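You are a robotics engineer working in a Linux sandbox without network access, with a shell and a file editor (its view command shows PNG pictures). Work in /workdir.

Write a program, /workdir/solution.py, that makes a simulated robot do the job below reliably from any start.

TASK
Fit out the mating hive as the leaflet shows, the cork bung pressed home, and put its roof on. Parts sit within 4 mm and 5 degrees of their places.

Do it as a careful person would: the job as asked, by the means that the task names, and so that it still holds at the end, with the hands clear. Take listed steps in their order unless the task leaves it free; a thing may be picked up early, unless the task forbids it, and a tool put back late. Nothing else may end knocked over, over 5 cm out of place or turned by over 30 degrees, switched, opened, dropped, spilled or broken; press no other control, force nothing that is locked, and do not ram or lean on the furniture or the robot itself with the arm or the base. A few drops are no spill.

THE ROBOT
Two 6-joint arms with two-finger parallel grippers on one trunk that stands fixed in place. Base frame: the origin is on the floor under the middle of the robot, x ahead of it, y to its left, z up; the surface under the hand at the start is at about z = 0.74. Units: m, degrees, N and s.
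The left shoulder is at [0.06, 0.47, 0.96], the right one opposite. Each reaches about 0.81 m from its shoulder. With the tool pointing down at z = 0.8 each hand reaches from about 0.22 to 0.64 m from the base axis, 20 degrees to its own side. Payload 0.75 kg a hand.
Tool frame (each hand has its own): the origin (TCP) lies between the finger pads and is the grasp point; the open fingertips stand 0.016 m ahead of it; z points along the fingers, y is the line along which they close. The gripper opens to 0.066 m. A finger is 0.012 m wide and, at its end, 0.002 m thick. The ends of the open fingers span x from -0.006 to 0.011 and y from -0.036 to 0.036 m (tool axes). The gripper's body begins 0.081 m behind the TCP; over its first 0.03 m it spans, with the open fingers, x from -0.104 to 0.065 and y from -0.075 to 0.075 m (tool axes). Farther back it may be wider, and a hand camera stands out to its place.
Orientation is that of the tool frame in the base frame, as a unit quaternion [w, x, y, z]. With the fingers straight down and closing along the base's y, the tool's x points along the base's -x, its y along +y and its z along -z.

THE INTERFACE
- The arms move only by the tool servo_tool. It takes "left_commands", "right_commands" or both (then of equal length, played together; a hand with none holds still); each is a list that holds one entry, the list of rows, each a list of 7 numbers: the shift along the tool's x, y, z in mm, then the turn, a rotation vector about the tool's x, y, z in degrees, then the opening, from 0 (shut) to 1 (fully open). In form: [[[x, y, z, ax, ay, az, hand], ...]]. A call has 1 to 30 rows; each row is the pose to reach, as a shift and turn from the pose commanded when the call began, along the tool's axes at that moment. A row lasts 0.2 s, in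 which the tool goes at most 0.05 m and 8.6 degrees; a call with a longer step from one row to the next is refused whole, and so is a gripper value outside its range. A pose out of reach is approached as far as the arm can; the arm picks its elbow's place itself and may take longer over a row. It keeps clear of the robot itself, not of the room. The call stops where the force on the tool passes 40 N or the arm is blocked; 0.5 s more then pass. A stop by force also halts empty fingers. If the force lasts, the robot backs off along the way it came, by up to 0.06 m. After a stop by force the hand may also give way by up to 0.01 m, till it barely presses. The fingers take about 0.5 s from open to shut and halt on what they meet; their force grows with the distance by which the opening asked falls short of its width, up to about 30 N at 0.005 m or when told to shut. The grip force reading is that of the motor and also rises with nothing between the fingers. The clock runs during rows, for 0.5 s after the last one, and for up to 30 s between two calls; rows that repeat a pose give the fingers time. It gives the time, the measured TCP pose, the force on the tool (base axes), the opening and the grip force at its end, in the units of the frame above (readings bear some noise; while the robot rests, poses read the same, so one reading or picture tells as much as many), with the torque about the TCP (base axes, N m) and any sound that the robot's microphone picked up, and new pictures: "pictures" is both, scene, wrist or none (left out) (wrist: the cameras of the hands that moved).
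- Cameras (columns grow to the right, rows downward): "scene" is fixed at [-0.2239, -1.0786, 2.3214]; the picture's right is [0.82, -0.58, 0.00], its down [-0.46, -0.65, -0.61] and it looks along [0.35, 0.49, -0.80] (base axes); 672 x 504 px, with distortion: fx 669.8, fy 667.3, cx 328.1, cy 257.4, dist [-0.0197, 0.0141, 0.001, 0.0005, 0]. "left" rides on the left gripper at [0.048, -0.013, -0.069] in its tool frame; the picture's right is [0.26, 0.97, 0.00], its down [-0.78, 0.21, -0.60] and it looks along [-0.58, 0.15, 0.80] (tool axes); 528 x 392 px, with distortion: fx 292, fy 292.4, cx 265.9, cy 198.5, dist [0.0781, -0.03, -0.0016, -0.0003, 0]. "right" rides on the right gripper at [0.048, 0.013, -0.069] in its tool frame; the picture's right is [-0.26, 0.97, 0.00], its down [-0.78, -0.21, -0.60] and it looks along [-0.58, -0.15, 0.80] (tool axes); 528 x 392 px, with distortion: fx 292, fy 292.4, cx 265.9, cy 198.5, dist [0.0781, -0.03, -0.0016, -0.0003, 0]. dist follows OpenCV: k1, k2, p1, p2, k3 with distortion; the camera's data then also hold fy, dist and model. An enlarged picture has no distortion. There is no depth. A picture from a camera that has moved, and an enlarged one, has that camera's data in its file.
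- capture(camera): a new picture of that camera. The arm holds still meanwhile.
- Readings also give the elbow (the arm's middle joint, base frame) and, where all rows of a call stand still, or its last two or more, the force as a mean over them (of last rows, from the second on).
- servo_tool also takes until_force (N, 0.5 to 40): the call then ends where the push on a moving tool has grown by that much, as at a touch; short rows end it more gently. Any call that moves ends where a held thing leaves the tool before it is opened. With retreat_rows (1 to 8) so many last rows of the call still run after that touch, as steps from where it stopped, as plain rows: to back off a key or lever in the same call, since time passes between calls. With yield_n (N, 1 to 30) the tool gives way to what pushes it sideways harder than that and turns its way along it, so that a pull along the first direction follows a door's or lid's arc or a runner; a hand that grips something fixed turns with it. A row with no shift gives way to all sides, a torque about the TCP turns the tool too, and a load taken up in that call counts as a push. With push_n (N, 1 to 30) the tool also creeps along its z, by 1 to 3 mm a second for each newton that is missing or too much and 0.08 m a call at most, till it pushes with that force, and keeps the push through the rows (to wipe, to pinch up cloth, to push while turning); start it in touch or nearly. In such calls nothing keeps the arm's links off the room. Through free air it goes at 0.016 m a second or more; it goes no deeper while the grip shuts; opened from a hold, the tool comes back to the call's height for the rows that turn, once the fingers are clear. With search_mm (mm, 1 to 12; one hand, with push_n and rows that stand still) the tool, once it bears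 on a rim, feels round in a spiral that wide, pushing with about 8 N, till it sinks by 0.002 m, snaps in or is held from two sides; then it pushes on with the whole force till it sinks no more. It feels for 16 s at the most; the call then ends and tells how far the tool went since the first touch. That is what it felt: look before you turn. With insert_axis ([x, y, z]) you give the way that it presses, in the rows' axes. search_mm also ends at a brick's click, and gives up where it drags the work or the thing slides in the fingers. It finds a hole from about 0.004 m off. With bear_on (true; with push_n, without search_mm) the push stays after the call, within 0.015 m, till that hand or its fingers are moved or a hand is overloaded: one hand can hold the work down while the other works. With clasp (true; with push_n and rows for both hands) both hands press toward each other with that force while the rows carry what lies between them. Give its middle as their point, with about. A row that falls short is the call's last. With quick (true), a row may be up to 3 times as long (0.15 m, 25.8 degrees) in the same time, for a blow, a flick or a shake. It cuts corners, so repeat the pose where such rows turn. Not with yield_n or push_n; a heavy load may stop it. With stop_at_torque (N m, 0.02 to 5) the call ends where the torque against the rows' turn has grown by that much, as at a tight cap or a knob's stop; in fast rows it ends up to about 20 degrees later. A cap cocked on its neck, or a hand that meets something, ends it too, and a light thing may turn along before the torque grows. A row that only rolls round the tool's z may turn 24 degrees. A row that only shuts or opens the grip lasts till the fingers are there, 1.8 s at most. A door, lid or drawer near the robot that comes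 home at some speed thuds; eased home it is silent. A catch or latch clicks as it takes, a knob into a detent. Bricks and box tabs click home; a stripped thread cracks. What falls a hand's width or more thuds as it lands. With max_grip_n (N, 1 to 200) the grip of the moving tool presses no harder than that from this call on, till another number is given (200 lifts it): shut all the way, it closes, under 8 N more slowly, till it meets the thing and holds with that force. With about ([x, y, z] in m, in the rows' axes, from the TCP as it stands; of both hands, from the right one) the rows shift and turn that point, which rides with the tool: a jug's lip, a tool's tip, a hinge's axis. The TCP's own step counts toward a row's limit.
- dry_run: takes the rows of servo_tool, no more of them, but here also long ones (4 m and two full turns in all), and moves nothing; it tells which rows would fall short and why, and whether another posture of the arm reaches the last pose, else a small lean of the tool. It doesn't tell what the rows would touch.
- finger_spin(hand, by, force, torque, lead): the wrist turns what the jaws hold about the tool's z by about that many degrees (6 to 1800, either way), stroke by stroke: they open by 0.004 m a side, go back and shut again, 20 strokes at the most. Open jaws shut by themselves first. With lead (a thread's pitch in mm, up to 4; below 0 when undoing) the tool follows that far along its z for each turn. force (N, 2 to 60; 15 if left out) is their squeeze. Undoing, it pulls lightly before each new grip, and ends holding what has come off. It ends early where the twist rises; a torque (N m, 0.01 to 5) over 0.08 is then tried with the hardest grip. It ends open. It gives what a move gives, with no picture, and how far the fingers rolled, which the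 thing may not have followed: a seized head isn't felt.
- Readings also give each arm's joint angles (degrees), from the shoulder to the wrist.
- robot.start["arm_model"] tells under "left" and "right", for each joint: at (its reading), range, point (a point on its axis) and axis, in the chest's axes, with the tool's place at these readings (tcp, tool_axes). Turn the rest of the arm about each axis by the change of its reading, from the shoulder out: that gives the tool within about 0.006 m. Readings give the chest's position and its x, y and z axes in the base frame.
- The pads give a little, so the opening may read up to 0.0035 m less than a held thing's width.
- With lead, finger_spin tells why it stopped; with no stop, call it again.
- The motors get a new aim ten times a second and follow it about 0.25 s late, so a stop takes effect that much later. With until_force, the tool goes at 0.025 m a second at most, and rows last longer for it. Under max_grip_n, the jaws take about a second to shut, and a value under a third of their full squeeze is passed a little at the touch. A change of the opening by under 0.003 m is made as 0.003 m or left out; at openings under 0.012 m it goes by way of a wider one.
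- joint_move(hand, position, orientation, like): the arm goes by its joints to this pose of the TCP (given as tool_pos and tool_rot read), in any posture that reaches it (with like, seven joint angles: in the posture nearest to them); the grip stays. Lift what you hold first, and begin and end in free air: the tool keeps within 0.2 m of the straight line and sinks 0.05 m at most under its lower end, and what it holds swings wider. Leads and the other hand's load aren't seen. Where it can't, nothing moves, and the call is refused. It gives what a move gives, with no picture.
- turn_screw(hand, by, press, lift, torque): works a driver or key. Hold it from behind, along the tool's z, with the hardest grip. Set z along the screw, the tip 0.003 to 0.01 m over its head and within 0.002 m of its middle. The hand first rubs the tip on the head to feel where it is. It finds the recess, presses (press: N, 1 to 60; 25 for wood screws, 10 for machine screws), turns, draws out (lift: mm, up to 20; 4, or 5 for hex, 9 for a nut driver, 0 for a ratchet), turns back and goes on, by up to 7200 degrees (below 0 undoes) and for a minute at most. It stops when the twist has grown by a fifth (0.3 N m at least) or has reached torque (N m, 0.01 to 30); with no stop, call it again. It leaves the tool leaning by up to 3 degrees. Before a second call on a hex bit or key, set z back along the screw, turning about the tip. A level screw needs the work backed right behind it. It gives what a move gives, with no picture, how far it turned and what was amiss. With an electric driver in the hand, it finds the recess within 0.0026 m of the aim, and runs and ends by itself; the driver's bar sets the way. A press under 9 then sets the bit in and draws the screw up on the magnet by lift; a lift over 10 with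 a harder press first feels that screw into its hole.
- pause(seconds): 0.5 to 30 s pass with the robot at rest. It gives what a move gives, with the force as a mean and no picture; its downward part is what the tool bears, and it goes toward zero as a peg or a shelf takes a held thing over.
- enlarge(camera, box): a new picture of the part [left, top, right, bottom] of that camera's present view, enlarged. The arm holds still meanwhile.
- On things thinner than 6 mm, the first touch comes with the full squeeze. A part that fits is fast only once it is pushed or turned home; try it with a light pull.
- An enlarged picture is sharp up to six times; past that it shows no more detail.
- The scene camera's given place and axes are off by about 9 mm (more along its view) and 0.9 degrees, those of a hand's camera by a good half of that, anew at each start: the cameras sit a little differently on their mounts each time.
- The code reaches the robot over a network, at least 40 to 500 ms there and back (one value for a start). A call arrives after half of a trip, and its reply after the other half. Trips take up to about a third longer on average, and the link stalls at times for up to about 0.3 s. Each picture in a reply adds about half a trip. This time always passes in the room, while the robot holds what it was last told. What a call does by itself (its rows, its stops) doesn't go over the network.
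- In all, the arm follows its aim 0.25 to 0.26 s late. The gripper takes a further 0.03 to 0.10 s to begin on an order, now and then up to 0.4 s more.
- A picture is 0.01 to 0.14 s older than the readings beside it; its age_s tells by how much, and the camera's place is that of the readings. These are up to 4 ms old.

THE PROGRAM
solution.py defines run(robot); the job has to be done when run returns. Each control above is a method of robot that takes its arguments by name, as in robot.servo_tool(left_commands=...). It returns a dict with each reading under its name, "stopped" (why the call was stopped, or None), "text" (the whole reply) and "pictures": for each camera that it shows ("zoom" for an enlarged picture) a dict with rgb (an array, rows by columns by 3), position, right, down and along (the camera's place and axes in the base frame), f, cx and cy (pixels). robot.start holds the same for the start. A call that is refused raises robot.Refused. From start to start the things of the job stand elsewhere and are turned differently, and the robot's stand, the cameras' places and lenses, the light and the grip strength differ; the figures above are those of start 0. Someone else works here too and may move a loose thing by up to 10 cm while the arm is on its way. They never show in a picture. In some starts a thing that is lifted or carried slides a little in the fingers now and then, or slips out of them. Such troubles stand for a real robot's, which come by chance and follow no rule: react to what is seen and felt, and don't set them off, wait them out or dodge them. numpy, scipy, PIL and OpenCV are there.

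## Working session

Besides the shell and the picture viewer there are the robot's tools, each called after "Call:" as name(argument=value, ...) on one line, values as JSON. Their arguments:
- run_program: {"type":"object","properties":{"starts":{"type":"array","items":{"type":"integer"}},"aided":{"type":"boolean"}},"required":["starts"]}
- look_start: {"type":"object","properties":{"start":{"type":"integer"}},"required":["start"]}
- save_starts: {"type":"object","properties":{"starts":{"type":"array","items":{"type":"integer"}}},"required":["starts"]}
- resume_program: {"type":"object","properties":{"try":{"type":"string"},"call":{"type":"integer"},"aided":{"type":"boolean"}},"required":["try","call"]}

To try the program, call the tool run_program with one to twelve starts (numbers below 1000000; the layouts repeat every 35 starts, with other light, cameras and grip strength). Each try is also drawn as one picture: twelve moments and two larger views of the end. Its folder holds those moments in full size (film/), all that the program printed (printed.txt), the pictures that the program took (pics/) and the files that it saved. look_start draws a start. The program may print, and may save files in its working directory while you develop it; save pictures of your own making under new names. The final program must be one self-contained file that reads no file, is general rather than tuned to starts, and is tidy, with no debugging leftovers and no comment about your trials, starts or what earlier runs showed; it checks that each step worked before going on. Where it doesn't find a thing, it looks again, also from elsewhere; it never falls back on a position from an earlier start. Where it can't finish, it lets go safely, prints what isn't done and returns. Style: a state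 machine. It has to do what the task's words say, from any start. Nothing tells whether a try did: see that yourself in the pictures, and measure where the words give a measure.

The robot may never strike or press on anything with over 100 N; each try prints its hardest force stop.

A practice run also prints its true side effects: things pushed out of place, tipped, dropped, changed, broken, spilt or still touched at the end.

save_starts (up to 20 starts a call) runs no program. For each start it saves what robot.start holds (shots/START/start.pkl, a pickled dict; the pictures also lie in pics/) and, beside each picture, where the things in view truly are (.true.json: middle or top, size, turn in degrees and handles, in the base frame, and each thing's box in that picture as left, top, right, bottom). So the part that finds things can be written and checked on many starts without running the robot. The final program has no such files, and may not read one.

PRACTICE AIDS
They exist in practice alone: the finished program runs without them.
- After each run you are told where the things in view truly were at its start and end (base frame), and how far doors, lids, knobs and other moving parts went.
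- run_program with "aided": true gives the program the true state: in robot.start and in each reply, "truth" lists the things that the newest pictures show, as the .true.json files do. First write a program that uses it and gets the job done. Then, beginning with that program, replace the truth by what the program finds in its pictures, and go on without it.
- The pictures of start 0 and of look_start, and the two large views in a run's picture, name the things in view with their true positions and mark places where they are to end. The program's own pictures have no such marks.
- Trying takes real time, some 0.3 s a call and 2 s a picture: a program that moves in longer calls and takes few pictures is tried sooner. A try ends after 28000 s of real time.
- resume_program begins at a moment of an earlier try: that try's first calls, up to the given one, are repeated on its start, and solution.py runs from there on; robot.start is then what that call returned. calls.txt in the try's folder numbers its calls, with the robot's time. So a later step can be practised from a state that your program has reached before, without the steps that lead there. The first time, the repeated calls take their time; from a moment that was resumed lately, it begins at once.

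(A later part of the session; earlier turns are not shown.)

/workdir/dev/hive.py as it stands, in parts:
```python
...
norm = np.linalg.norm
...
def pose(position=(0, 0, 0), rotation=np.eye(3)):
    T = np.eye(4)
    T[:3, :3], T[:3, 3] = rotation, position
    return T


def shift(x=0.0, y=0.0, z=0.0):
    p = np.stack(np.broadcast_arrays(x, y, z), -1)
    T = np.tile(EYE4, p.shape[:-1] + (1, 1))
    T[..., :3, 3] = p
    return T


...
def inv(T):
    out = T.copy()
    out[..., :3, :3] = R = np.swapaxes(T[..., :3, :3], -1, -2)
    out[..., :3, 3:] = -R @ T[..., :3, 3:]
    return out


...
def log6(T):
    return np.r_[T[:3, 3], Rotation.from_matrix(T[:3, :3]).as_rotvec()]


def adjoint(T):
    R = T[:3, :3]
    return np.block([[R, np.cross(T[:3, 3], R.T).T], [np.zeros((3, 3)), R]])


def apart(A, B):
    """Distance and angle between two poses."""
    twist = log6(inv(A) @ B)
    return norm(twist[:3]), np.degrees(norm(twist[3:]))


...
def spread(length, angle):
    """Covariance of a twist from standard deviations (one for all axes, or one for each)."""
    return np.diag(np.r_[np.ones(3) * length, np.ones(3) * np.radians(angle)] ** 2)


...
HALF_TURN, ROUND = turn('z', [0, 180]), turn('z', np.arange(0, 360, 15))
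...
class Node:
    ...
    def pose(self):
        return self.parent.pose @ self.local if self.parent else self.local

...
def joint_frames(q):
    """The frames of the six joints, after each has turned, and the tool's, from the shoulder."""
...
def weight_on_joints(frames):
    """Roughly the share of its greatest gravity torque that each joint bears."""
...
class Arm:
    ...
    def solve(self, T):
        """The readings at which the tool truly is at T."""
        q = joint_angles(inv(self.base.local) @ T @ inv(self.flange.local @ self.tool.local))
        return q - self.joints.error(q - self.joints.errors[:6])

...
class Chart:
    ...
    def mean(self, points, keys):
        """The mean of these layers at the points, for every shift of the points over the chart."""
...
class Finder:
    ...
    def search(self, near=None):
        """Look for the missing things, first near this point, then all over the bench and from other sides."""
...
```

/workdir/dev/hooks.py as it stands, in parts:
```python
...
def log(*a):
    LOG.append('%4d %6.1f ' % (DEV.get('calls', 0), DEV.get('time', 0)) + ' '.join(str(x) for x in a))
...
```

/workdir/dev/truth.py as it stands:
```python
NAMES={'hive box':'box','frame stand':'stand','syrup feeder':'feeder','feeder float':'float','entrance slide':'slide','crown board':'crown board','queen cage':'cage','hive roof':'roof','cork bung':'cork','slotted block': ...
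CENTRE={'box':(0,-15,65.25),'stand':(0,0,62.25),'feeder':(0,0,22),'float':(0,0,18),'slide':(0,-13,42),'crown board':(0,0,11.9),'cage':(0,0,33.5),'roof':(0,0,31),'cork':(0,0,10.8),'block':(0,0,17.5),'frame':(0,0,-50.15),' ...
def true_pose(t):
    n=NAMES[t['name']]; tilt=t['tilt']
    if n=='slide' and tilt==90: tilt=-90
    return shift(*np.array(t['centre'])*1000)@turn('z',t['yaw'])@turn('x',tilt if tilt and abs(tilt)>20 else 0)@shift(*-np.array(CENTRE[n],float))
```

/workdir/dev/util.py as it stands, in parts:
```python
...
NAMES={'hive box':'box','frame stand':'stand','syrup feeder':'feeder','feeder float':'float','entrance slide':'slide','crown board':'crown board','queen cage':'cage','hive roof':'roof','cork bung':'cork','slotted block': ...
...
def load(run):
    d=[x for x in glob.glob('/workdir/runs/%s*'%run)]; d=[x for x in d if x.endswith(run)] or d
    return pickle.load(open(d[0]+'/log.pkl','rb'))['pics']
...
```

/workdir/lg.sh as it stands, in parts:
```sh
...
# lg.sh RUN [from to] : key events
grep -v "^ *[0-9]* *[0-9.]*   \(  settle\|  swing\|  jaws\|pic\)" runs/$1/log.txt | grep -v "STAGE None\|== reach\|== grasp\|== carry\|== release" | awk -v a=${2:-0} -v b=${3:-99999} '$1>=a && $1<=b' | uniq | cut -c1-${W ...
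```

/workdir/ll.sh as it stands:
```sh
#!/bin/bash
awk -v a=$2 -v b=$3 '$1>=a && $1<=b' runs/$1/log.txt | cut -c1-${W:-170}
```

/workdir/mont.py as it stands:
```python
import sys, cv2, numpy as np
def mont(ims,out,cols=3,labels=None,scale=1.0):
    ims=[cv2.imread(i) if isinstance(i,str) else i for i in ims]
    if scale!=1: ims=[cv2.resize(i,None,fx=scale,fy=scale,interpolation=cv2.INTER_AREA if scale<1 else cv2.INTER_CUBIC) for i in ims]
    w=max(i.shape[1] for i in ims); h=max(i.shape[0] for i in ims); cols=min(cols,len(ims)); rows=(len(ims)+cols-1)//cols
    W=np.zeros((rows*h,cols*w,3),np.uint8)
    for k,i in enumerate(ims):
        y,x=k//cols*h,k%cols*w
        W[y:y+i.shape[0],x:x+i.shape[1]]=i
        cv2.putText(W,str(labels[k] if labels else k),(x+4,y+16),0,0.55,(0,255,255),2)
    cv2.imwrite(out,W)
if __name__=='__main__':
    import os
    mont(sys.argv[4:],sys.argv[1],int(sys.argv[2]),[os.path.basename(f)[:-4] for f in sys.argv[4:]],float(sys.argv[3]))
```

```bash
cd /workdir
cat > sm.py <<'EOF'
#!/usr/bin/env python3
"""sm.py 015 [starts] : compact summary of each start's log"""
import sys,glob,re,numpy as np
for d in sorted(glob.glob('/workdir/runs/%s_start*'%sys.argv[1]),key=lambda d:int(d.split('start')[-1])):
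    n=d.split('start')[-1]
    if len(sys.argv)>2 and n not in sys.argv[2:]: continue
    out=[];fails=0
    for l in open(d+'/log.txt'):
        c=l[:4].strip()
        if ' gate ' in l and 'False' in l: fails+=1
        m=re.search(r'RELEASED (\S+).*? off \[(.*?)\](?: TRUE \[(.*?)\] tilt (\S+) yaw (\S+))?',l)
        if m:
            o=np.array(m[2].split(),float); s=m[1][:4]+('*%d'%fails if fails else ''); fails=0
            t=np.array(m[3].split(),float) if m[3] else None
            if np.linalg.norm(o[:3])>2.5 or np.linalg.norm(o[3:])>2.5 or t is not None and np.linalg.norm(t)>2.5: s+='@%s(%.1f,%.0fd|%s)'%(c,np.linalg.norm(o[:3]),np.linalg.norm(o[3:]),'%.1f'%np.linalg.norm(t) if t is not None else '')
            out.append(s)
        m=re.search(r'== (recover|give_up|shelve) (.*)',l)
        if m: out.append('<%s %s%s>'%(c,m[1][0].upper()+' '+m[2][:60].strip(),'*%d'%fails if fails else '')); fails=0
        if 'Traceback' in l: out.append('CRASH')
        if 'STOPPED' in l or 'TEXT' in l and 'snap' not in l: out.append('[%s %s]'%(c,l[12:70].strip()))
    res=[]
    for o in out:
        k=re.sub(r'\d+','',o)
        if res and res[-1][0]==k and (o[0]=='<' or res[-1][2]>2): res[-1][2]+=1
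        elif res and res[-1][0]==k: res[-1][1]+=' '+o; res[-1][2]+=1
        else: res.append([k,o,1])
    print(n+':',' '.join(r[1]+(' x%d'%r[2] if r[2]>3 or r[2]>1 and r[1][0]=='<' else '') for r in res))
EOF
chmod +x sm.py; ./sm.py 015
```

```text
70: feed*1 floa floa@184(3.3,0d|2.9) excl fram*1 fram fram slid@462(2.6,2d|1.4) <567 R slide Stuck('the slide does not go in')*7> slid crow <637 G cork no way to move the cork>
71: feed floa floa slid box excl <266 R frame Stuck('no free way for the left arm')> fram fram fram slid@472(2.6,1d|1.3) slid crow crow cork cage roof@694(3.2,0d|6.3) roof@746(3.3,0d|6.2) roof@798(3.4,0d|6.3) x12 <1255 G roof the roof does not get to its place>
72: feed@72(4.7,3d|1.5) feed*1@140(5.1,4d|1.9) feed*2@243(9.3,2d|1.5) feed*2@310(11.7,1d|2.4) x5 feed@490(4.5,3d|1.5) feed@527(5.3,2d|1.5) feed@561(8.0,1d|1.6) x4 feed*1@665(3.9,3d|2.6) feed@717(5.1,3d|2.3) <719 G feeder the feeder does not get to its place>
73: <32 R feeder Lost(feeder)> feed*1 floa@123(2.6,0d|2.7) floa@165(2.5,0d|2.0) excl fram fram*2 fram slid crow crow*1 cork <626 R cage Stuck('no free way for the right arm')> x25 <627 G cage too many troubles>
74: <53 G feeder no way to move the feeder>
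75: feed floa floa excl fram fram fram slid@437(1.0,3d|1.3) slid crow crow cork cage roof@660(3.4,1d|6.2) roof@705(3.5,0d|6.3) roof*1@769(3.6,0d|6.2) roof@815(3.4,0d|6.2) roof@868(3.6,0d|6.2) roof@919(3.7,0d|6.4) roof*1@974(3.2,0d|6.4) roof@1035(3.5,0d|6.6) roof@1079(3.9,0d|6.7) roof@1123(2.9,0d|6.9) x5
76: feed <80 R float Lost(float)> floa floa@155(2.1,0d|2.5) <158 R excluder Lost(excluder)> <203 G excluder not found: excluder>
77: feed floa box floa excl fram fram fram slid slid crow@431(0.6,0d|2.8) crow*3 cork cage roof@622(3.3,0d|6.6) roof@673(3.4,0d|6.5) roof@713(2.6,0d|6.3)
78: feed floa floa excl fram fram fram <389 G slide no way to move the slide>
79: feed floa floa@141(2.6,0d|2.6) cork box excl fram fram fram x4 slid slid crow crow cork cage roof@671(3.1,0d|6.2)
80: cork box feed floa floa excl fram fram fram slid@409(1.1,4d|1.6) slid <482 R slide Lost(slide)> slid crow cork cage@646(1.8,1d|3.0) cage roof@739(3.5,0d|6.7) roof@830(3.2,0d|6.4)
81: feed cork cage box feed floa@195(2.3,0d|2.5) floa excl fram fram fram slid slid slid <666 R crown board Stuck('the crown board does not go in')*7> crow crow cork cage roof@824(2.9,0d|6.3) roof@907(2.7,0d|6.3) [921 STOPPED servo_tool stopped in row 5 (right hand): the held] [921 TEXT stopped in row 5 (right hand): the held thing left th] <921 R roof Stopped('stopped in row 5 (right hand): the held thing> [934 STOPPED servo_tool stopped in row 6 (right hand): the held] [934 TEXT stopped in row 6 (right hand): the held thing left th] <934 R roof Stopped('stopped in row 6 (right hand): the held thing> roof@994(3.1,0d|6.5)
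```

View /workdir/runs/015_start79/film.png

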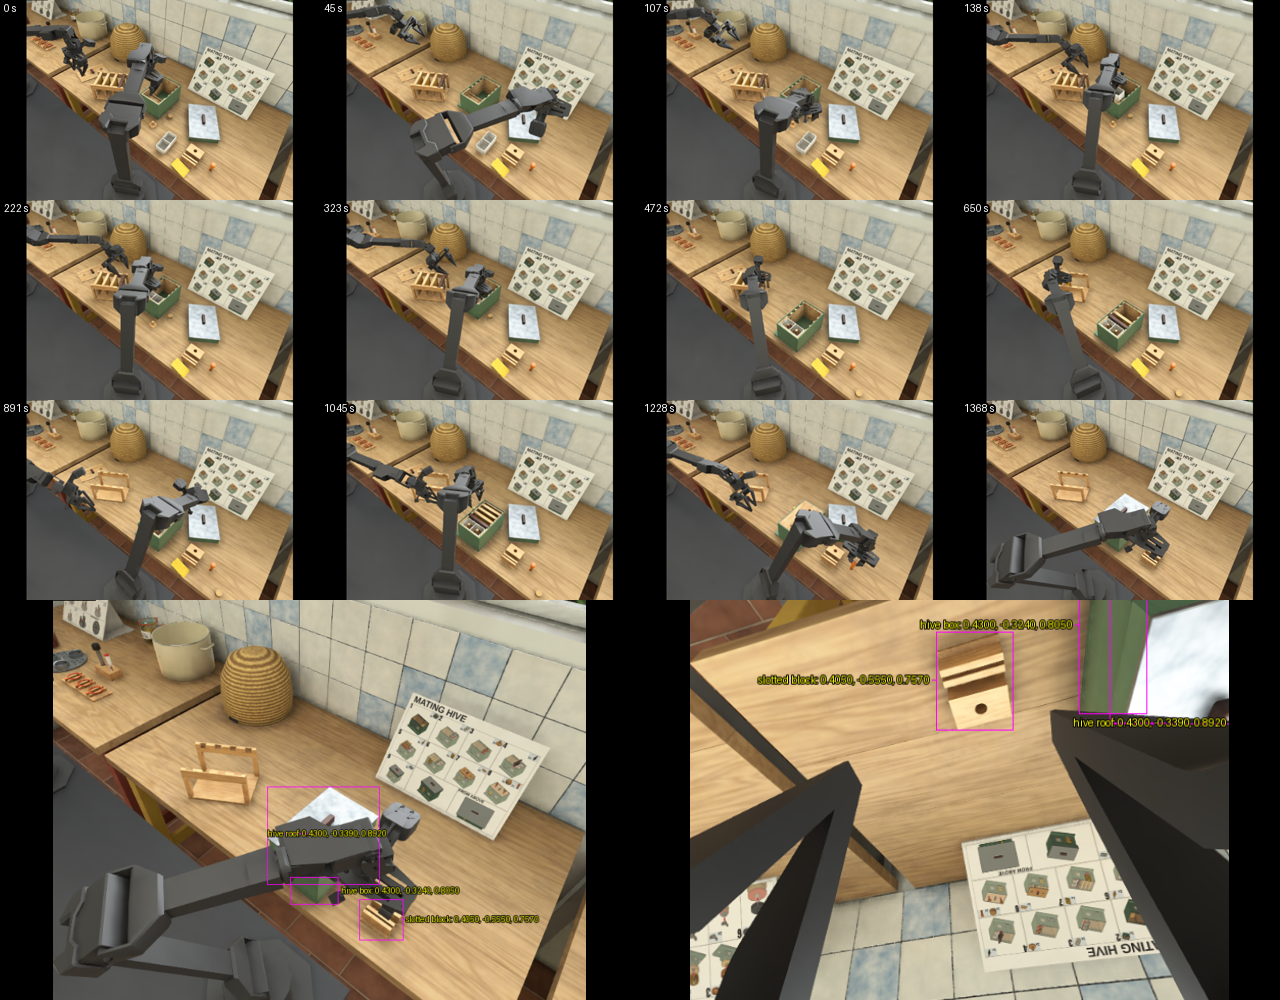

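```bash
cd /workdir && W=170 ./ll.sh 015_start72 0 75 | grep -v "swing\|settle\|jaws\|try" | grep -v "pic.*\(roof\|stand\|crown\|block\)" | head -60
```

```text
   3    7.4 calibrate right True ['0.80/3', '0.80/1', '0.80/1'] [ 0.8 -1.4 -3.7 -0.   0.   0.1] 
   5    7.4 FOUND roof [ 628.1 -551.4  740. ] vs truth [14.1 -4.4  0. ] tilt 0/0
   6    7.4 FOUND block [ 416.4 -549.5  740.2] vs truth [11.3  5.5  0.7] tilt 0/0
   7    7.4 FOUND slide [ 635.8 -281.1  744. ] vs truth [15.1  5.1  1.2] tilt 71/71
   7    7.4 look_down [ 520 -620  440    0    0] missing [box, stand, crown board, feeder, cage, float, float, cork] (16.5s)
   9   31.2 calibrate left True ['0.79/3', '0.79/5', '0.79/9'] [-2.2 -4.6  8.9  0.   0.1 -0.2] 
  11   31.2 FOUND crown board [444.1 307.  740. ] vs truth [ 3.1 -0.  -0.1] tilt 0/0
  12   31.2 look_down [520 400 440   0   0] missing [box, stand, feeder, cage, float, float, cork] (12.7s)
  15   48.2 FOUND stand [430.3  80.6 740.1] vs truth [6.2 4.4 0.3] tilt 0/0
  16   48.2 FOUND cork [ 368.  -103.2  740. ] vs truth [ 8.   4.8 -0.2] tilt 0/0
  16   48.2 look_down [520 130 440   0   0] missing [box, feeder, cage, float, float] (13.9s)
  19   65.9 FOUND box [ 551.5 -158.9  740.1] vs truth [23.2 -0.3  0.3] tilt 0/0
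  20   65.9 FOUND feeder [ 361.7 -335.3  740. ] vs truth [21.6 -0.3  0. ] tilt 0/0
  21   65.9 FOUND float [ 462.  -365.2  740.1] vs truth [21.  -1.1  0.1] tilt 0/0
  22   65.9 FOUND float [ 449.  -446.4  740.1] vs truth [21.  -1.3  0.1] tilt 0/0
  22   65.9 look_down [ 520 -370  440    0    0] missing [cage] (11.8s)
  24   82.2   pic 21 right box True 0.59/1 0.59/0 len 4935 moved [-0.  -0.5 -1.1 -0.  -0.1 -0. ] vs truth [22.   0.4  0.3] tilt 0/0
  24   82.2   pic 21 right feeder True 0.60/2 0.60/0 len 982 moved [ 0.9 -0.2 -0.1 -0.  -0.  -0.1] vs truth [20.6 -0.1 -0. ] tilt 0/0
  25   82.2 FOUND cage [ 405.8 -236.4  740. ] vs truth [21.8  0.8  0.5] tilt 0/0
  25   82.2 look_down [ 520 -120  440    0    0] missing [] (3.9s)
  27   89.0   pic 23 left box False 0.29/1 0.30/7 len 1580 moved [0. 0. 0. 0. 0. 0.] vs truth [21.6  1.3  0.3] tilt 0/0
  27   89.0   pic 23 left feeder None len 0 moved [0. 0. 0. 0. 0. 0.] vs truth [20.8  0.8 -0. ] tilt 0/0
  28   89.0 FOUND stand [413.4  75.2 740. ] vs truth [-10.7  -0.9   0.3] tilt 0/0
  28   89.0 look_down [413.4  75.2 440.    0.    0. ] missing [] (6.3s)
  29   89.0 PLAN feeder 0.0 R0>box 
  29   89.0 PLAN feeder 0.7 R24>box 
  29   89.0 PLAN feeder 0.0 R0>box 
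  29   89.0 PLAN feeder 0.0 R0>box 
  29   89.0 PLAN feeder 0.2 R12>box 
  29   89.0 PLAN feeder 0.0 R0>box 
  29   89.0 PLAN feeder 0.0 R0>box 
  29   89.0 STAGE None (22.3s)
  29   89.0 PLAN feeder 0.0 R0>box 
  29   89.0 == reach feeder 
  32  128.5   pic 25 right feeder True 0.61/4 0.61/3 len 1198 moved [-0.5  0.6 -1.6  0.9  0.1 -0.2] vs truth [20.8  1.4 -0.1] tilt 0/0
  32  128.5 == grasp feeder 
  34  131.1   pic 26 right feeder True 0.60/0 0.60/0 len 1007 moved [ 0.2 -0.   0.1  0.1 -0.  -0. ] vs truth [20.8  1.4 -0.1] tilt 0/0
  43  144.3   pic 27 right feeder True 0.55/2 0.55/0 len 796 moved [ 0.5 -0.2  1.1 -0.  -0.1 -0.1] vs truth [20.6  0.7 -1.1] tilt 1/1
  43  144.3   in hand [-0.5 -0.1 -1.1 -0.  -0.1  0.1] 
  43  144.3 == carry feeder 
  46  162.2 == insert feeder 
  49  165.2   pic 28 left box False 0.33/10 0.35/6 len 2134 moved [0. 0. 0. 0. 0. 0.] vs truth [21.7  2.1  0.3] tilt 0/0
  49  165.2   pic 28 left feeder False 0.47/31 0.48/20 len 993 moved [0. 0. 0. 0. 0. 0.] vs truth [19.4 -2.5 -0.4] tilt 1/0
  50  165.2   pic 29 right box True 0.59/7 0.59/3 len 1380 moved [ 2.9 -4.  -0.  -0.8 -0.2 -0.2] vs truth [21.7  3.2  0.3] tilt 0/0
  50  165.2   pic 29 right feeder True 0.59/0 0.59/0 len 794 moved [ 0.2  0.1  0.3  0.2 -0.1 -0. ] vs truth [21.4  3.1  0.1] tilt 1/1
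  59  179.6   pic 30 left box False 0.35/10 0.38/17 len 2081 moved [0. 0. 0. 0. 0. 0.] vs truth [21.7  3.2  0.3] tilt 0/0
  59  179.6   pic 30 left feeder False 0.37/12 0.50/25 len 996 moved [0. 0. 0. 0. 0. 0.] vs truth [21.3  1.2 -0.2] tilt 1/0
  60  179.6   pic 31 right box True 0.63/1 0.63/1 len 1201 moved [-0.  -0.1 -0.3 -0.1 -0.   0. ] vs truth [21.8  3.2  0.3] tilt 0/0
  60  179.6   pic 31 right feeder True 0.59/0 0.59/0 len 799 moved [ 0.1 -0.   0.1 -0.1 -0.1  0. ] vs truth [21.   2.8  0.1] tilt 1/0
  62  185.9   lower 40.5 height 39.9 at [ 1.5  0.  39.6 -0.3  0.   0.1] 
  63  185.9   pic 32 left box False 0.36/13 0.38/15 len 2045 moved [0. 0. 0. 0. 0. 0.] vs truth [21.8  3.2  0.3] tilt 0/0
  63  185.9   pic 32 left feeder True 0.40/14 0.51/28 len 859 moved [  4.1 -22.7  -3.   -0.3   0.6   0. ] vs truth [21.7  8.3  2.4] tilt 1/1
  64  185.9   pic 33 right box True 0.62/1 0.62/0 len 1053 moved [ 0.  -0.3  0.1 -0.  -0.   0. ] vs truth [24.3  5.8  0.3] tilt 0/0
  64  185.9   pic 33 right feeder True 0.59/22 0.53/4 len 843 moved [ 3.9  0.7 -1.4  0.4  0.4 -1.3] vs truth [21.8  6.3  1.3] tilt 1/2
  66  192.7   lower -1.5 height 2.9 at [ 0.6 -0.1  2.7  0.2  0.   0. ] 
  66  192.7   gate 47.5 True height 2.9 at [ 0.6 -0.1  2.7  0.2  0.   0. ] (7.2s)
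  66  192.7 == release feeder 
  71  199.4   pic 34 right box True 0.68/2 0.68/0 len 1778 moved [0.  0.7 0.2 0.1 0.  0. ] vs truth [23.5  6.   0.3] tilt 0/0
  71  199.4   pic 34 right feeder True 0.58/0 0.64/4 len 1117 moved [ 1.   1.   5.3 -0.  -2.7 -0.6] vs truth [23.5  5.1  4.8] tilt 0/3
  72  199.4   pic 35 left box True 0.51/8 0.53/3 len 2024 moved [ 2.1  0.  -2.   0.1  0.  -0.1] vs truth [22.9  5.7  0.3] tilt 0/0
```

```bash
cd /workdir && W=170 ./ll.sh 015_start76 0 30 | grep "FOUND\|look_down"; W=170 ./ll.sh 015_start76 76 92 | grep -v "swing\|settle\|jaws";  W=170 ./ll.sh 015_start76 156 166 | grep -v "swing\|settle\|jaws"
```

```text
   5    7.5 FOUND roof [ 571.2 -467.1  740. ] vs truth [-1.8  3.9 -0. ] tilt 0/0
   6    7.5 FOUND block [ 355.3 -556.2  740. ] vs truth [ 0.2 -1.2  0.5] tilt 0/0
   7    7.5 FOUND feeder [ 433.6 -707.2  740. ] vs truth [ 2.5 -1.4  0. ] tilt 0/0
   7    7.5 look_down [ 520 -620  440    0    0] missing [box, stand, crown board, slide, cage, float, float, cork] (14.6s)
  11   29.6 FOUND crown board [556.5 367.1 740. ] vs truth [-3.5 -2.9 -0.1] tilt 0/0
  11   29.6 look_down [520 400 440   0   0] missing [box, stand, slide, cage, float, float, cork] (10.4s)
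  14   44.1 FOUND stand [462.3  79.5 740. ] vs truth [-8.8 -2.6  0.3] tilt 0/0
  15   44.1 FOUND float [ 287.1 -131.8  740. ] vs truth [-8.9 -1.8  0. ] tilt 0/0
  15   44.1 look_down [520 130 440   0   0] missing [box, slide, cage, float, cork] (15.7s)
  18   63.7 FOUND box [ 453.7 -158.5  740.2] vs truth [-6.4 10.9  0.5] tilt 0/0
  19   63.7 FOUND slide [ 335.4 -412.9  743.4] vs truth [1.3 7.6 0.9] tilt 71/71
  20   63.7 FOUND float [ 631.1 -163.3  740. ] vs truth [-6.  16.7  0. ] tilt 0/0
  20   63.7 look_down [ 520 -370  440    0    0] missing [cage, cork] (13.1s)
  23   81.0 FOUND cage [ 283.8 -236.5  740. ] vs truth [-3.   5.6  0.5] tilt 0/0
  23   81.0 look_down [ 520 -120  440    0    0] missing [cork] (4.0s)
  25   90.3 look_down [ 400. -620.  340.   25.    0.] missing [cork] 
  28  103.2 look_down [400. 400. 340.  25.   0.] missing [cork] 
  30  107.7 look_down [400. 130. 340.  25.   0.] missing [cork] 
  76  216.6   pic 35 right box True 0.70/0 0.71/0 len 1831 moved [ 0.1  0.2  0.1  0.  -0.  -0.1] vs truth [-5.7 13.5  0.4] tilt 0/0
  76  216.6   pic 35 right feeder True 0.63/1 0.66/3 len 1317 moved [ 1.   0.5 -0.1  0.2 -0.6  0. ] vs truth [-4.1 13.7 -0.8] tilt 0/1
  77  216.6   pic 36 left box False 0.06/0 0.08/4 len 2450 moved [0. 0. 0. 0. 0. 0.] vs truth [-5.7 13.5  0.4] tilt 0/0
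  77  216.6   pic 36 left feeder False 0.19/2 0.22/7 len 832 moved [0. 0. 0. 0. 0. 0.] vs truth [-4.1 13.7 -0.8] tilt 0/1
  77  216.6 RELEASED feeder off [ 1.   0.5 -0.1  0.2 -0.6  0. ] TRUE [0.5 1.  0.9] tilt 0 yaw -0 (2.4s)
  77  216.6 PLAN float 0.0 R0>feeder 
  77  216.6 STAGE None (4.1s)
  77  216.6 PLAN float 0.0 R0>feeder 
  77  216.6 == reach float 
  80  237.6   pic 37 right float False 0.12/3 0.13/1 len 480 moved [0. 0. 0. 0. 0. 0.] vs truth [-41.5 -18.5   0. ] tilt 0/0
  80  237.6 == recover float Lost(float)
  81  240.8 == seek float 
  83  243.1   pic 38 right float True 0.70/4 0.70/2 len 468 moved [ 2.1  9.2  0.2  0.1 -0.1  0.1] vs truth [-8.4  1.7  0. ] tilt 0/0
  83  243.1 PLAN float 0.0 R0>feeder 
  83  243.1 STAGE None (4.3s)
  83  243.1 PLAN float 0.0 R0>feeder 
  83  243.1 == reach float 
  85  254.2   pic 39 right float True 0.63/1 0.63/0 len 480 moved [ 1.1  1.  -0.1  0.  -0.1  0.1] vs truth [-8.3  2.1 -0. ] tilt 0/0
  85  254.2 == grasp float 
  87  256.9   pic 40 right float True 0.60/0 0.61/0 len 452 moved [ 0.1  0.  -0.2 -0.   0.  -0. ] vs truth [-8.3  2.1 -0. ] tilt 0/0
  92  264.7   pic 41 right float True 0.55/1 0.56/0 len 336 moved [ 1.1  0.4  0.2 -0.   0.   0. ] vs truth [-9.   2.1 -0.5] tilt 0/0
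  92  264.7   in hand [ 1.2 -0.1 -0.2 -0.  -0.1 -0. ] 
  92  264.7 == carry float 
 158  406.0   pic 63 right stand False 0.14/27 0.22/15 len 636 moved [0. 0. 0. 0. 0. 0.] vs truth [-30.5 -36.    0.2] tilt 0/0
 158  406.0   pic 63 right excluder False -0.00/5 0.30/6 len 269 moved [0. 0. 0. 0. 0. 0.] vs truth [-36.2 -37.5  -0.3] tilt 0/0
 158  406.0 == recover excluder Lost(excluder)
 159  409.8 == seek excluder 
 161  414.1   pic 64 right stand False 0.09/2 0.14/12 len 625 moved [0. 0. 0. 0. 0. 0.] vs truth [-30.5 -36.    0.2] tilt 0/0
 161  414.1   pic 64 right excluder False 0.13/3 0.20/12 len 585 moved [0. 0. 0. 0. 0. 0.] vs truth [-36.2 -37.5  -0.3] tilt 0/0
 163  422.0   pic 65 left stand True 0.61/1 0.61/1 len 2534 moved [ 2.1 -1.1  0.7 -0.3 -0.5 -0.1] vs truth [-30.8 -35.8   0.2] tilt 0/0
 165  426.2   pic 66 right box True 0.64/1 0.64/1 len 5164 moved [ 0.3  0.7  0.5  0.1 -0.1  0. ] vs truth [-7.7  7.2  0.3] tilt 0/0
 165  426.2   pic 66 right stand False 0.11/4 0.14/3 len 2677 moved [0. 0. 0. 0. 0. 0.] vs truth [-30.7 -35.8   0.2] tilt 0/0
 165  426.2   pic 66 right block None len 0 moved [0. 0. 0. 0. 0. 0.] 
 165  426.2   pic 66 right crown board None len 108 moved [0. 0. 0. 0. 0. 0.] vs truth [-11.  -43.1  -0.3] tilt 0/0
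 165  426.2   pic 66 right roof True 0.58/3 0.57/0 len 208 moved [-0.6  0.9  0.   0.  -0.  -0.1] vs truth [ 1.6 10.7 -0.4] tilt 0/0
 165  426.2 look_down [448.6 -28.7 440.    0.    0. ] missing [excluder] 
```

```bash
cd /workdir/dev && cat > k1.py <<'EOF'
from util import *
OUT={}
for d in sorted(glob.glob('/workdir/runs/015_start*'))+sorted(glob.glob('/workdir/runs/013_start*')):
    L=pickle.load(open(d+'/log.pkl','rb')); H=dict(L['history']); n=d.split('/')[-1]
    for p in L['pics']:
        tr=H.get(p['call'])
        if not tr: continue
        for f in p['fits']:
            if not f['result'] or f['camera']=='scene' or f['name'] not in('box','stand','roof','crown board','feeder','block'): continue
            c=[t for t in tr if NAMES.get(t['name'])==f['name']]
            if not c or c[0]['tilt']: continue
            k=f['camera']=='right'; q,op,tool=f['arms'][k]
            B=f['C']@f['after']
            if B[2,3]>742 or f['name']!='box' and op<60: continue
            T=min((true_pose(c[0])@h for h in HALF_TURN),key=lambda T:apart(T,B)[1]); T[2,3]=740
            OUT.setdefault((n,f['camera']),[]).append(dict(q=q,tool=T@inv(B)@tool,name=f['name'],call=p['call'],dist=norm(f['after'][:3,3]),thing=T,M=inv(tool)@B))
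pickle.dump(OUT,open('/tmp/k1.pkl','wb'))
for (n,side),D in OUT.items():
    sh=shift(60,470 if side=='left' else -470,960)
    E=np.array([log6(inv(sh@joint_frames(d['q'])[-1])@d['tool']) for d in D]); W=np.array([(d['tool']-sh@joint_frames(d['q'])[-1])[:3,3] for d in D])
    print(n[3:],side[0],len(D),'tool mm',E[:,:3].mean(0).round(0),E[:,:3].std(0).round(0),'deg',np.degrees(E[:,3:].mean(0)).round(1),np.degrees(E[:,3:].std(0)).round(1),'world',W.mean(0).round(0),W.std(0).round(0))
EOF
python3 k1.py; python3 - <<'EOF'
import pickle
for s in (0,1,2,43):
    st=pickle.load(open(f'/workdir/shots/{s}/start.pkl','rb')); print(st['chest position'],st['chest axes'],st['arm_model']['left']['point'][1],st['arm_model']['right']['point'][1])
EOF
```

```text
_start70 l 87 tool mm [ 2.  0. -5.] [2. 2. 1.] deg [ 0.   0.1 -1.9] [0.8 0.9 0.3] world [-2.  1.  4.] [2. 2. 2.]
_start70 r 91 tool mm [ 1.  1. -2.] [1. 1. 1.] deg [ 0.1 -0.2 -1.9] [0.3 0.3 0.3] world [-1. -2.  1.] [2. 1. 1.]
_start71 l 153 tool mm [ 6.  1. -2.] [5. 4. 2.] deg [ 1.   0.4 -1.1] [0.9 0.8 0.3] world [ 2.  8. -2.] [1. 2. 3.]
_start71 r 73 tool mm [ 2.  0. -1.] [3. 2. 2.] deg [-1.6 -0.6 -2.1] [1.3 1.7 0.3] world [0. 2. 0.] [2. 3. 2.]
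_start72 l 84 tool mm [ 14.  -8. -13.] [2. 4. 2.] deg [-0.  -1.9  2.6] [0.6 0.4 0.4] world [-20.  -3.   6.] [3. 3. 1.]
_start72 r 104 tool mm [ 4. -2. -2.] [2. 2. 2.] deg [-3.4  0.8 -4.8] [0.6 0.3 0.4] world [-2.  4.  2.] [3. 1. 2.]
_start73 l 74 tool mm [ 0.  0. -3.] [1. 1. 1.] deg [-0.5 -0.6 -0.5] [0.4 0.8 0.4] world [-1.  0.  3.] [1. 2. 1.]
_start73 r 77 tool mm [ 1. -0. -3.] [2. 3. 2.] deg [-0.5 -0.6  1.2] [0.9 1.  0.3] world [ 0. -3.  3.] [1. 3. 2.]
_start74 l 15 tool mm [-3. -3. -4.] [3. 4. 5.] deg [-1.9  0.3 -3.8] [0.9 1.8 0.8] world [-1.  6.  2.] [2. 3. 5.]
_start74 r 24 tool mm [ 2. -5. -5.] [3. 2. 4.] deg [-1.2  0.  -2. ] [0.6 1.2 0.3] world [-5.  3.  4.] [2. 2. 3.]
_start75 l 150 tool mm [ 4. -2. -3.] [2. 2. 1.] deg [ 0.3 -0.1  3.5] [0.8 0.3 0.3] world [-4.  0.  1.] [3. 1. 1.]
_start75 r 64 tool mm [ 3. -8. -3.] [3. 8. 4.] deg [-0.2  2.3 -3.2] [2.7 3.1 1.1] world [ 1. 10.  3.] [2. 6. 4.]
_start76 l 16 tool mm [-3. -4.  1.] [2. 4. 2.] deg [-0.  -1.4 -1.5] [1.7 0.6 0.2] world [ 1.  6. -2.] [2. 3. 1.]
_start76 r 50 tool mm [ 4. -2. -2.] [8. 1. 6.] deg [-0.1 -0.1  2. ] [0.6 0.5 0.6] world [-0.  4.  3.] [8. 6. 2.]
_start77 l 75 tool mm [ 1.  2. -4.] [3. 1. 1.] deg [-0.2  0.1  0.3] [0.5 0.5 0.2] world [1. 4. 2.] [1. 2. 1.]
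_start77 r 68 tool mm [ 1.  0. -2.] [2. 4. 3.] deg [ 0.5 -0.1 -1.8] [1.7 2.  0.9] world [-1.  3.  1.] [2. 3. 3.]
_start78 l 47 tool mm [ 2.  2. -2.] [2. 2. 2.] deg [ 0.   0.1 -3.7] [0.4 0.9 0.4] world [1. 4. 0.] [2. 1. 3.]
_start78 r 47 tool mm [ 0.  1. -3.] [2. 1. 3.] deg [ 0.5 -0.3  0.5] [0.5 1.5 0.4] world [-1. -2.  2.] [2. 2. 2.]
_start79 l 62 tool mm [ 4.  5. -1.] [3. 4. 1.] deg [0.2 0.8 0.4] [1.3 0.9 0.2] world [ 3.  7. -3.] [2. 2. 2.]
_start79 r 73 tool mm [ 1.  0. -3.] [1. 1. 2.] deg [ 0.3 -0.2  0.5] [0.8 0.7 0.4] world [-1. -1.  3.] [1. 2. 1.]
_start80 l 85 tool mm [-1. -0. -6.] [3. 2. 1.] deg [ 0.2 -1.  -1.9] [0.7 1.2 0.5] world [1. 2. 6.] [3. 1. 2.]
_start80 r 77 tool mm [ 2. -1.  0.] [3. 2. 2.] deg [0.5 0.2 0.2] [0.7 0.9 0.4] world [-1. -2. -2.] [1. 2. 3.]
_start81 l 90 tool mm [-0. -2. -3.] [4. 5. 2.] deg [-0.7 -0.2 -0.8] [1.8 1.5 0.2] world [-5. -2.  3.] [2. 3. 2.]
_start81 r 87 tool mm [ 2. -4.  1.] [3. 4. 2.] deg [1.  0.5 0.4] [1.6 1.4 0.4] world [ 2. -4. -2.] [3. 3. 3.]
_start10 l 76 tool mm [  3.  -2. -11.] [2. 2. 1.] deg [-0.1  0.  -2.7] [0.7 1.3 0.4] world [-2.  4. 10.] [4. 4. 2.]
_start10 r 80 tool mm [-1. -1. -4.] [1. 2. 3.] deg [ 0.1 -0.8 -0.2] [0.4 0.8 0.5] world [ 2. -4.  3.] [2. 1. 3.]
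_start3 l 51 tool mm [ 1.  0. -3.] [1. 1. 1.] deg [-0.2 -0.2 -0.6] [0.6 0.5 0.2] world [-0.  1.  2.] [2. 2. 1.]
_start3 r 51 tool mm [ 2.  2. -4.] [3. 2. 2.] deg [ 0.1 -0.2  1.3] [0.7 0.9 0.3] world [ 2. -4.  3.] [1. 2. 2.]
_start43 l 67 tool mm [ 2.  0. -5.] [2. 1. 1.] deg [-0.4 -0.6 -4. ] [0.8 0.6 0.2] world [2. 5. 3.] [1. 1. 1.]
_start43 r 69 tool mm [ 3.  4. -9.] [1. 2. 1.] deg [ 0.4 -1.   0.5] [0.4 0.9 0.3] world [-2. -5.  9.] [2. 3. 1.]
_start5 l 1 tool mm [-7.  8. -4.] [0. 0. 0.] deg [-0.1  0.4  3.9] [0. 0. 0.] world [6. 8. 6.] [0. 0. 0.]
_start5 r 2 tool mm [11. -8. -9.] [0. 0. 1.] deg [ 5.   1.1 -0.9] [0.1 0.  0. ] world [-13.  -8.   6.] [0. 0. 1.]
_start53 l 36 tool mm [ 3. -2. -1.] [2. 5. 2.] deg [ 0.2 -0.4  2.3] [1.1 1.1 0.3] world [-4. -4.  2.] [3. 2. 2.]
_start53 r 52 tool mm [ 1.  2. -5.] [3. 4. 4.] deg [-0.4  1.1 -2.4] [1.6 2.2 0.5] world [-2. -2.  5.] [3. 4. 4.]
_start7 l 39 tool mm [ 2.  2. -3.] [2. 2. 2.] deg [ 0.5 -1.   1.1] [0.6 0.5 0.4] world [2. 4. 2.] [2. 2. 2.]
_start7 r 49 tool mm [ 2. -1. -1.] [2. 5. 4.] deg [-0.   0.3 -1.4] [2.  2.  0.9] world [-2.  3.  1.] [3. 4. 3.]
[-0.0002, -0.0, 0.96] [[1.0, 0.0, 0.0], [0.0, 1.0, 0.0], [0.0, 0.0, 1.0]] [0.06, 0.47, 0.0] [0.06, -0.47, 0.0]
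[0.0002, 0.0001, 0.9598] [[1.0, 0.0004, 0.0], [-0.0004, 1.0, 0.0], [0.0, 0.0, 1.0]] [0.06, 0.47, 0.0] [0.06, -0.47, 0.0]
[-0.0002, -0.0, 0.9601] [[1.0, 0.0004, 0.0], [-0.0004, 1.0, 0.0], [0.0, 0.0, 1.0]] [0.06, 0.47, 0.0] [0.06, -0.47, 0.0]
[-0.0001, 0.0001, 0.9599] [[1.0, 0.0004, 0.0], [-0.0004, 1.0, 0.0], [0.0, 0.0, 1.0]] [0.06, 0.47, 0.0] [0.06, -0.47, 0.0]
```

```bash
cd /workdir/dev && cat > k2.py <<'EOF'
from util import *
from scipy.optimize import minimize
OUT=pickle.load(open('/tmp/k1.pkl','rb'))
GROUPS=['j1','j2','j3','j4','j5','j6','w2','w3','w4','w5','w6','s1','s2','s3','s4','s5','s6','flt','flr','bt','br','len','tipr']
def design(d,sh):
    fr=joint_frames(d['q']); T=fr[-1]
    J=np.radians([adjoint(inv(T)@f)[:,3+a] for f,a in zip(fr,(2,1,1,2,1,2))]).T; w=weight_on_joints(fr); cols=[]
    for j in range(6): cols.append((j,J[:,j]))
    for j in range(1,6): cols.append((5+j,J[:,j]*w[j]))
    for j in range(6): cols+= [(11+j,J[:,j]*np.sin(np.radians(d['q'][j]))),(11+j,J[:,j]*np.cos(np.radians(d['q'][j])))]
    I=np.eye(6); r=np.pi/180
    for k in range(3): cols+=[(17,I[:,k]),(18,I[:,3+k]*r),(19,adjoint(inv(T))[:,k]),(20,adjoint(inv(T))[:,3+k]*r)]
    for f in (fr[1],fr[2]): cols.append((21,adjoint(inv(T)@f)[:,2]))
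    W=adjoint(pose(rotation=T[:3,:3].T))
    for k in range(3): cols.append((22,W[:,3+k]*r))
    return np.array([g for g,_ in cols]),np.array([c for _,c in cols]).T
DATA={}
for key,D in OUT.items():
    if key[0] in('013_start5',): continue
    sh=shift(60,470 if key[1]=='left' else -470,960); keep=[]
    for d in D[::-1]:
        if d['name'] in('box','stand','roof','crown board') and all(np.abs(d['q']-e['q']).max()>10 or e['name']!=d['name'] for e in keep): keep.append(d)
    keep=keep[:22]; ys=[];As=[];S=[];N=[]
    for d in keep:
        F=sh@joint_frames(d['q'])[-1]; g,A=design(d,sh); Ad=adjoint(inv(d['M']))
        ys.append(Ad@log6(inv(F)@d['tool'])); As.append(Ad@A); S.append(Ad)
    same=np.array([[a['name']==b['name'] and apart(a['thing'],b['thing'])[0]<.5 for a in keep] for b in keep]); post=np.array([[np.abs(a['q']-b['q']).max()<.5 for a in keep] for b in keep])
    S=np.vstack(S)
    DATA[key]=(np.concatenate(ys),np.vstack(As),np.kron(same,spread(.35,(0,0,.3))),S,np.kron(post,np.ones((6,6))),len(keep))
def cov(x,key):
    y,A,K0,S,post,n=DATA[key]; s=np.exp(x)
    return (A*s[g]**2)@A.T+K0+S@spread(s[-4],s[-3])@S.T*post+np.kron(np.eye(n),spread(s[-2],s[-1]))
def nll(x,robust=True):
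    tot=0
    for key in DATA:
        y=DATA[key][0]; K=cov(x,key); L=np.linalg.cholesky(K); z=np.linalg.solve(L,y); n=len(y); nu=8
        tot+=np.log(np.diag(L)).sum()+(nu+n)/2*np.log(1+z@z/nu)
    return tot
if __name__=='__main__':
    print(len(DATA),sum(d[-1] for d in DATA.values()))
    x0=np.log(np.r_[np.full(len(GROUPS),.5),.5,.15,.5,.2])
    r=minimize(nll,x0,method='L-BFGS-B',bounds=[(-4,3)]*len(x0),options=dict(maxiter=40))
    print(r.fun,dict(zip(GROUPS+['swayt','swayr','nt','nr'],np.exp(r.x).round(2))))
    np.save('/tmp/k2.npy',r.x)
    for key in DATA:
        y,A=DATA[key][:2]; K=cov(r.x,key); a=np.linalg.solve(K,y); th=np.exp(r.x)[g]**2*(A.T@a)
        print(key[0][9:],key[1][0],'chi %.1f'%(y@a/len(y)),th[:11].round(1))
EOF
time OMP_NUM_THREADS=1 python3 k2.py
```

```text
34 553
-4622.460789734889 {'j1': np.float64(0.44), 'j2': np.float64(0.28), 'j3': np.float64(0.17), 'j4': np.float64(1.43), 'j5': np.float64(0.83), 'j6': np.float64(1.41), 'w2': np.float64(0.02), 'w3': np.float64(0.09), 'w4': np.float64(0.14), 'w5': np.float64(0.12), 'w6': np.float64(0.03), 's1': np.float64(0.05), 's2': np.float64(0.03), 's3': np.float64(0.05), 's4': np.float64(0.02), 's5': np.float64(0.02), 's6': np.float64(0.02), 'flt': np.float64(1.29), 'flr': np.float64(0.1), 'bt': np.float64(2.3), 'br': np.float64(0.24), 'len': np.float64(0.46), 'tipr': np.float64(0.05), 'swayt': np.float64(0.02), 'swayr': np.float64(0.05), 'nt': np.float64(0.24), 'nr': np.float64(0.08)}
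70 l chi 1.8 [ 0.3 -0.1 -0.3 -1.3 -0.5 -0.4  0.  -0.   0.2  0.1 -0. ]
70 r chi 1.7 [-0.4  0.1 -0.2  0.7 -0.  -2.2  0.  -0.1 -0.2  0.1  0. ]
71 l chi 1.6 [ 0.6 -0.1  0.1 -2.5  0.1  1.3 -0.   0.  -0.   0.1 -0. ]
71 r chi 2.9 [ 0.2  0.4  0.1 -1.3 -2.4 -1.3 -0.  -0.1  0.1  0.1 -0. ]
72 l chi 5.3 [-1.2  0.1 -0.2  1.8  0.5  1.  -0.  -0.  -0.2  0.  -0. ]
72 r chi 47.6 [-0.8  0.6  0.6  0.3 -4.1 -4.7 -0.   0.2  0.4 -0.2  0. ]
73 l chi 1.3 [ 0.1 -0.4 -0.3 -0.7 -0.3  0.2 -0.   0.   0.2  0.1  0. ]
73 r chi 4.7 [-0.4 -0.7 -0.1  1.1  1.   0.6 -0.  -0.  -0.3  0.  -0. ]
74 l chi 11.6 [ 0.6 -0.9 -0.1 -2.7  2.  -1.6 -0.  -0.   0.4 -0.   0. ]
74 r chi 7.0 [ 0.2 -0.2 -0.  -1.2 -0.8 -0.7 -0.  -0.   0.  -0.   0. ]
75 l chi 0.8 [-0.1  0.3  0.1  0.3 -1.   2.8  0.   0.   0.1 -0.1  0. ]
75 r chi 2.3 [ 1.2  0.4 -0.2 -4.6 -1.6  0.5  0.  -0.1  0.1  0.1  0. ]
76 l chi 1.2 [ 0.2  0.1  0.3 -0.6  1.9 -1.3 -0.   0.1  0.1 -0.  -0. ]
76 r chi 44.9 [-0.9 -0.  -0.2 -0.8 -0.2  2.7  0.  -0.  -0.   0.   0. ]
77 l chi 0.9 [ 0.6  0.1 -0.  -1.9 -0.2  2.3  0.  -0.  -0.   0.1  0. ]
77 r chi 1.2 [ 0.6  0.4 -0.1 -2.5 -1.1  0.1  0.  -0.  -0.1  0.1  0. ]
78 l chi 0.5 [ 0.3  0.1  0.1 -1.5 -0.2 -2.6  0.  -0.  -0.   0.  -0. ]
78 r chi 1.5 [-0.6  0.1 -0.1  1.9 -0.9 -1.   0.  -0.  -0.1  0.2 -0. ]
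79 l chi 1.8 [ 0.2  0.1  0.1 -1.2  1.4  1.5 -0.   0.1  0.1  0.1  0. ]
79 r chi 3.2 [-0.3 -0.   0.1  1.1 -0.5 -0.3 -0.  -0.1  0.2  0.1 -0. ]
80 l chi 1.0 [ 0.4 -0.1 -0.2 -1.7 -0.6 -0.8 -0.  -0.   0.1  0.   0. ]
80 r chi 2.1 [-0.5  0.9  0.1  1.8 -0.  -1.   0.  -0.  -0.   0.1  0. ]
81 l chi 1.0 [-0.2  0.2 -0.1  0.8 -2.3 -1.2  0.   0.   0.2  0.1  0. ]
81 r chi 1.7 [ 0.3  0.4 -0.1 -1.3  2.1  2.   0.  -0.   0.   0.1  0. ]
10 l chi 3.3 [ 0.5 -0.1 -0.1 -1.8 -0.5 -1.1 -0.  -0.1  0.4  0.2  0. ]
10 r chi 2.2 [-0.6  0.9  0.   1.8  0.1 -1.4  0.  -0.1 -0.   0.1  0. ]
3 l chi 0.9 [ 0.2 -0.  -0.3 -0.7 -0.2  0.3 -0.  -0.1  0.1  0.2  0. ]
3 r chi 1.8 [-0.4 -0.2  0.1  1.1  0.9  0.7 -0.   0.   0.1  0.2  0. ]
43 l chi 1.3 [ 0.6  0.1 -0.  -1.8 -0.  -2.5  0.   0.   0.   0.1  0. ]
43 r chi 3.8 [-0.6  0.6  0.1  2.  -1.1 -1.1  0.  -0.   0.4  0.1  0. ]
53 l chi 0.6 [-0.7 -0.2 -0.1  2.6 -0.8 -0.  -0.  -0.   0.1  0.1  0. ]
53 r chi 1.1 [-0.5 -0.5 -0.2  2.6 -1.2 -4.1 -0.  -0.   0.2  0.1 -0. ]
7 l chi 2.7 [ 0.3  0.5  0.1 -2.1 -0.5  3.   0.   0.   0.1  0.   0. ]
7 r chi 2.8 [ 0.4  0.7 -0.5 -2.6 -0.9  0.   0.  -0.   0.1  0.2 -0. ]
real	0m20.170s
user	0m20.045s
sys	0m0.061s
```

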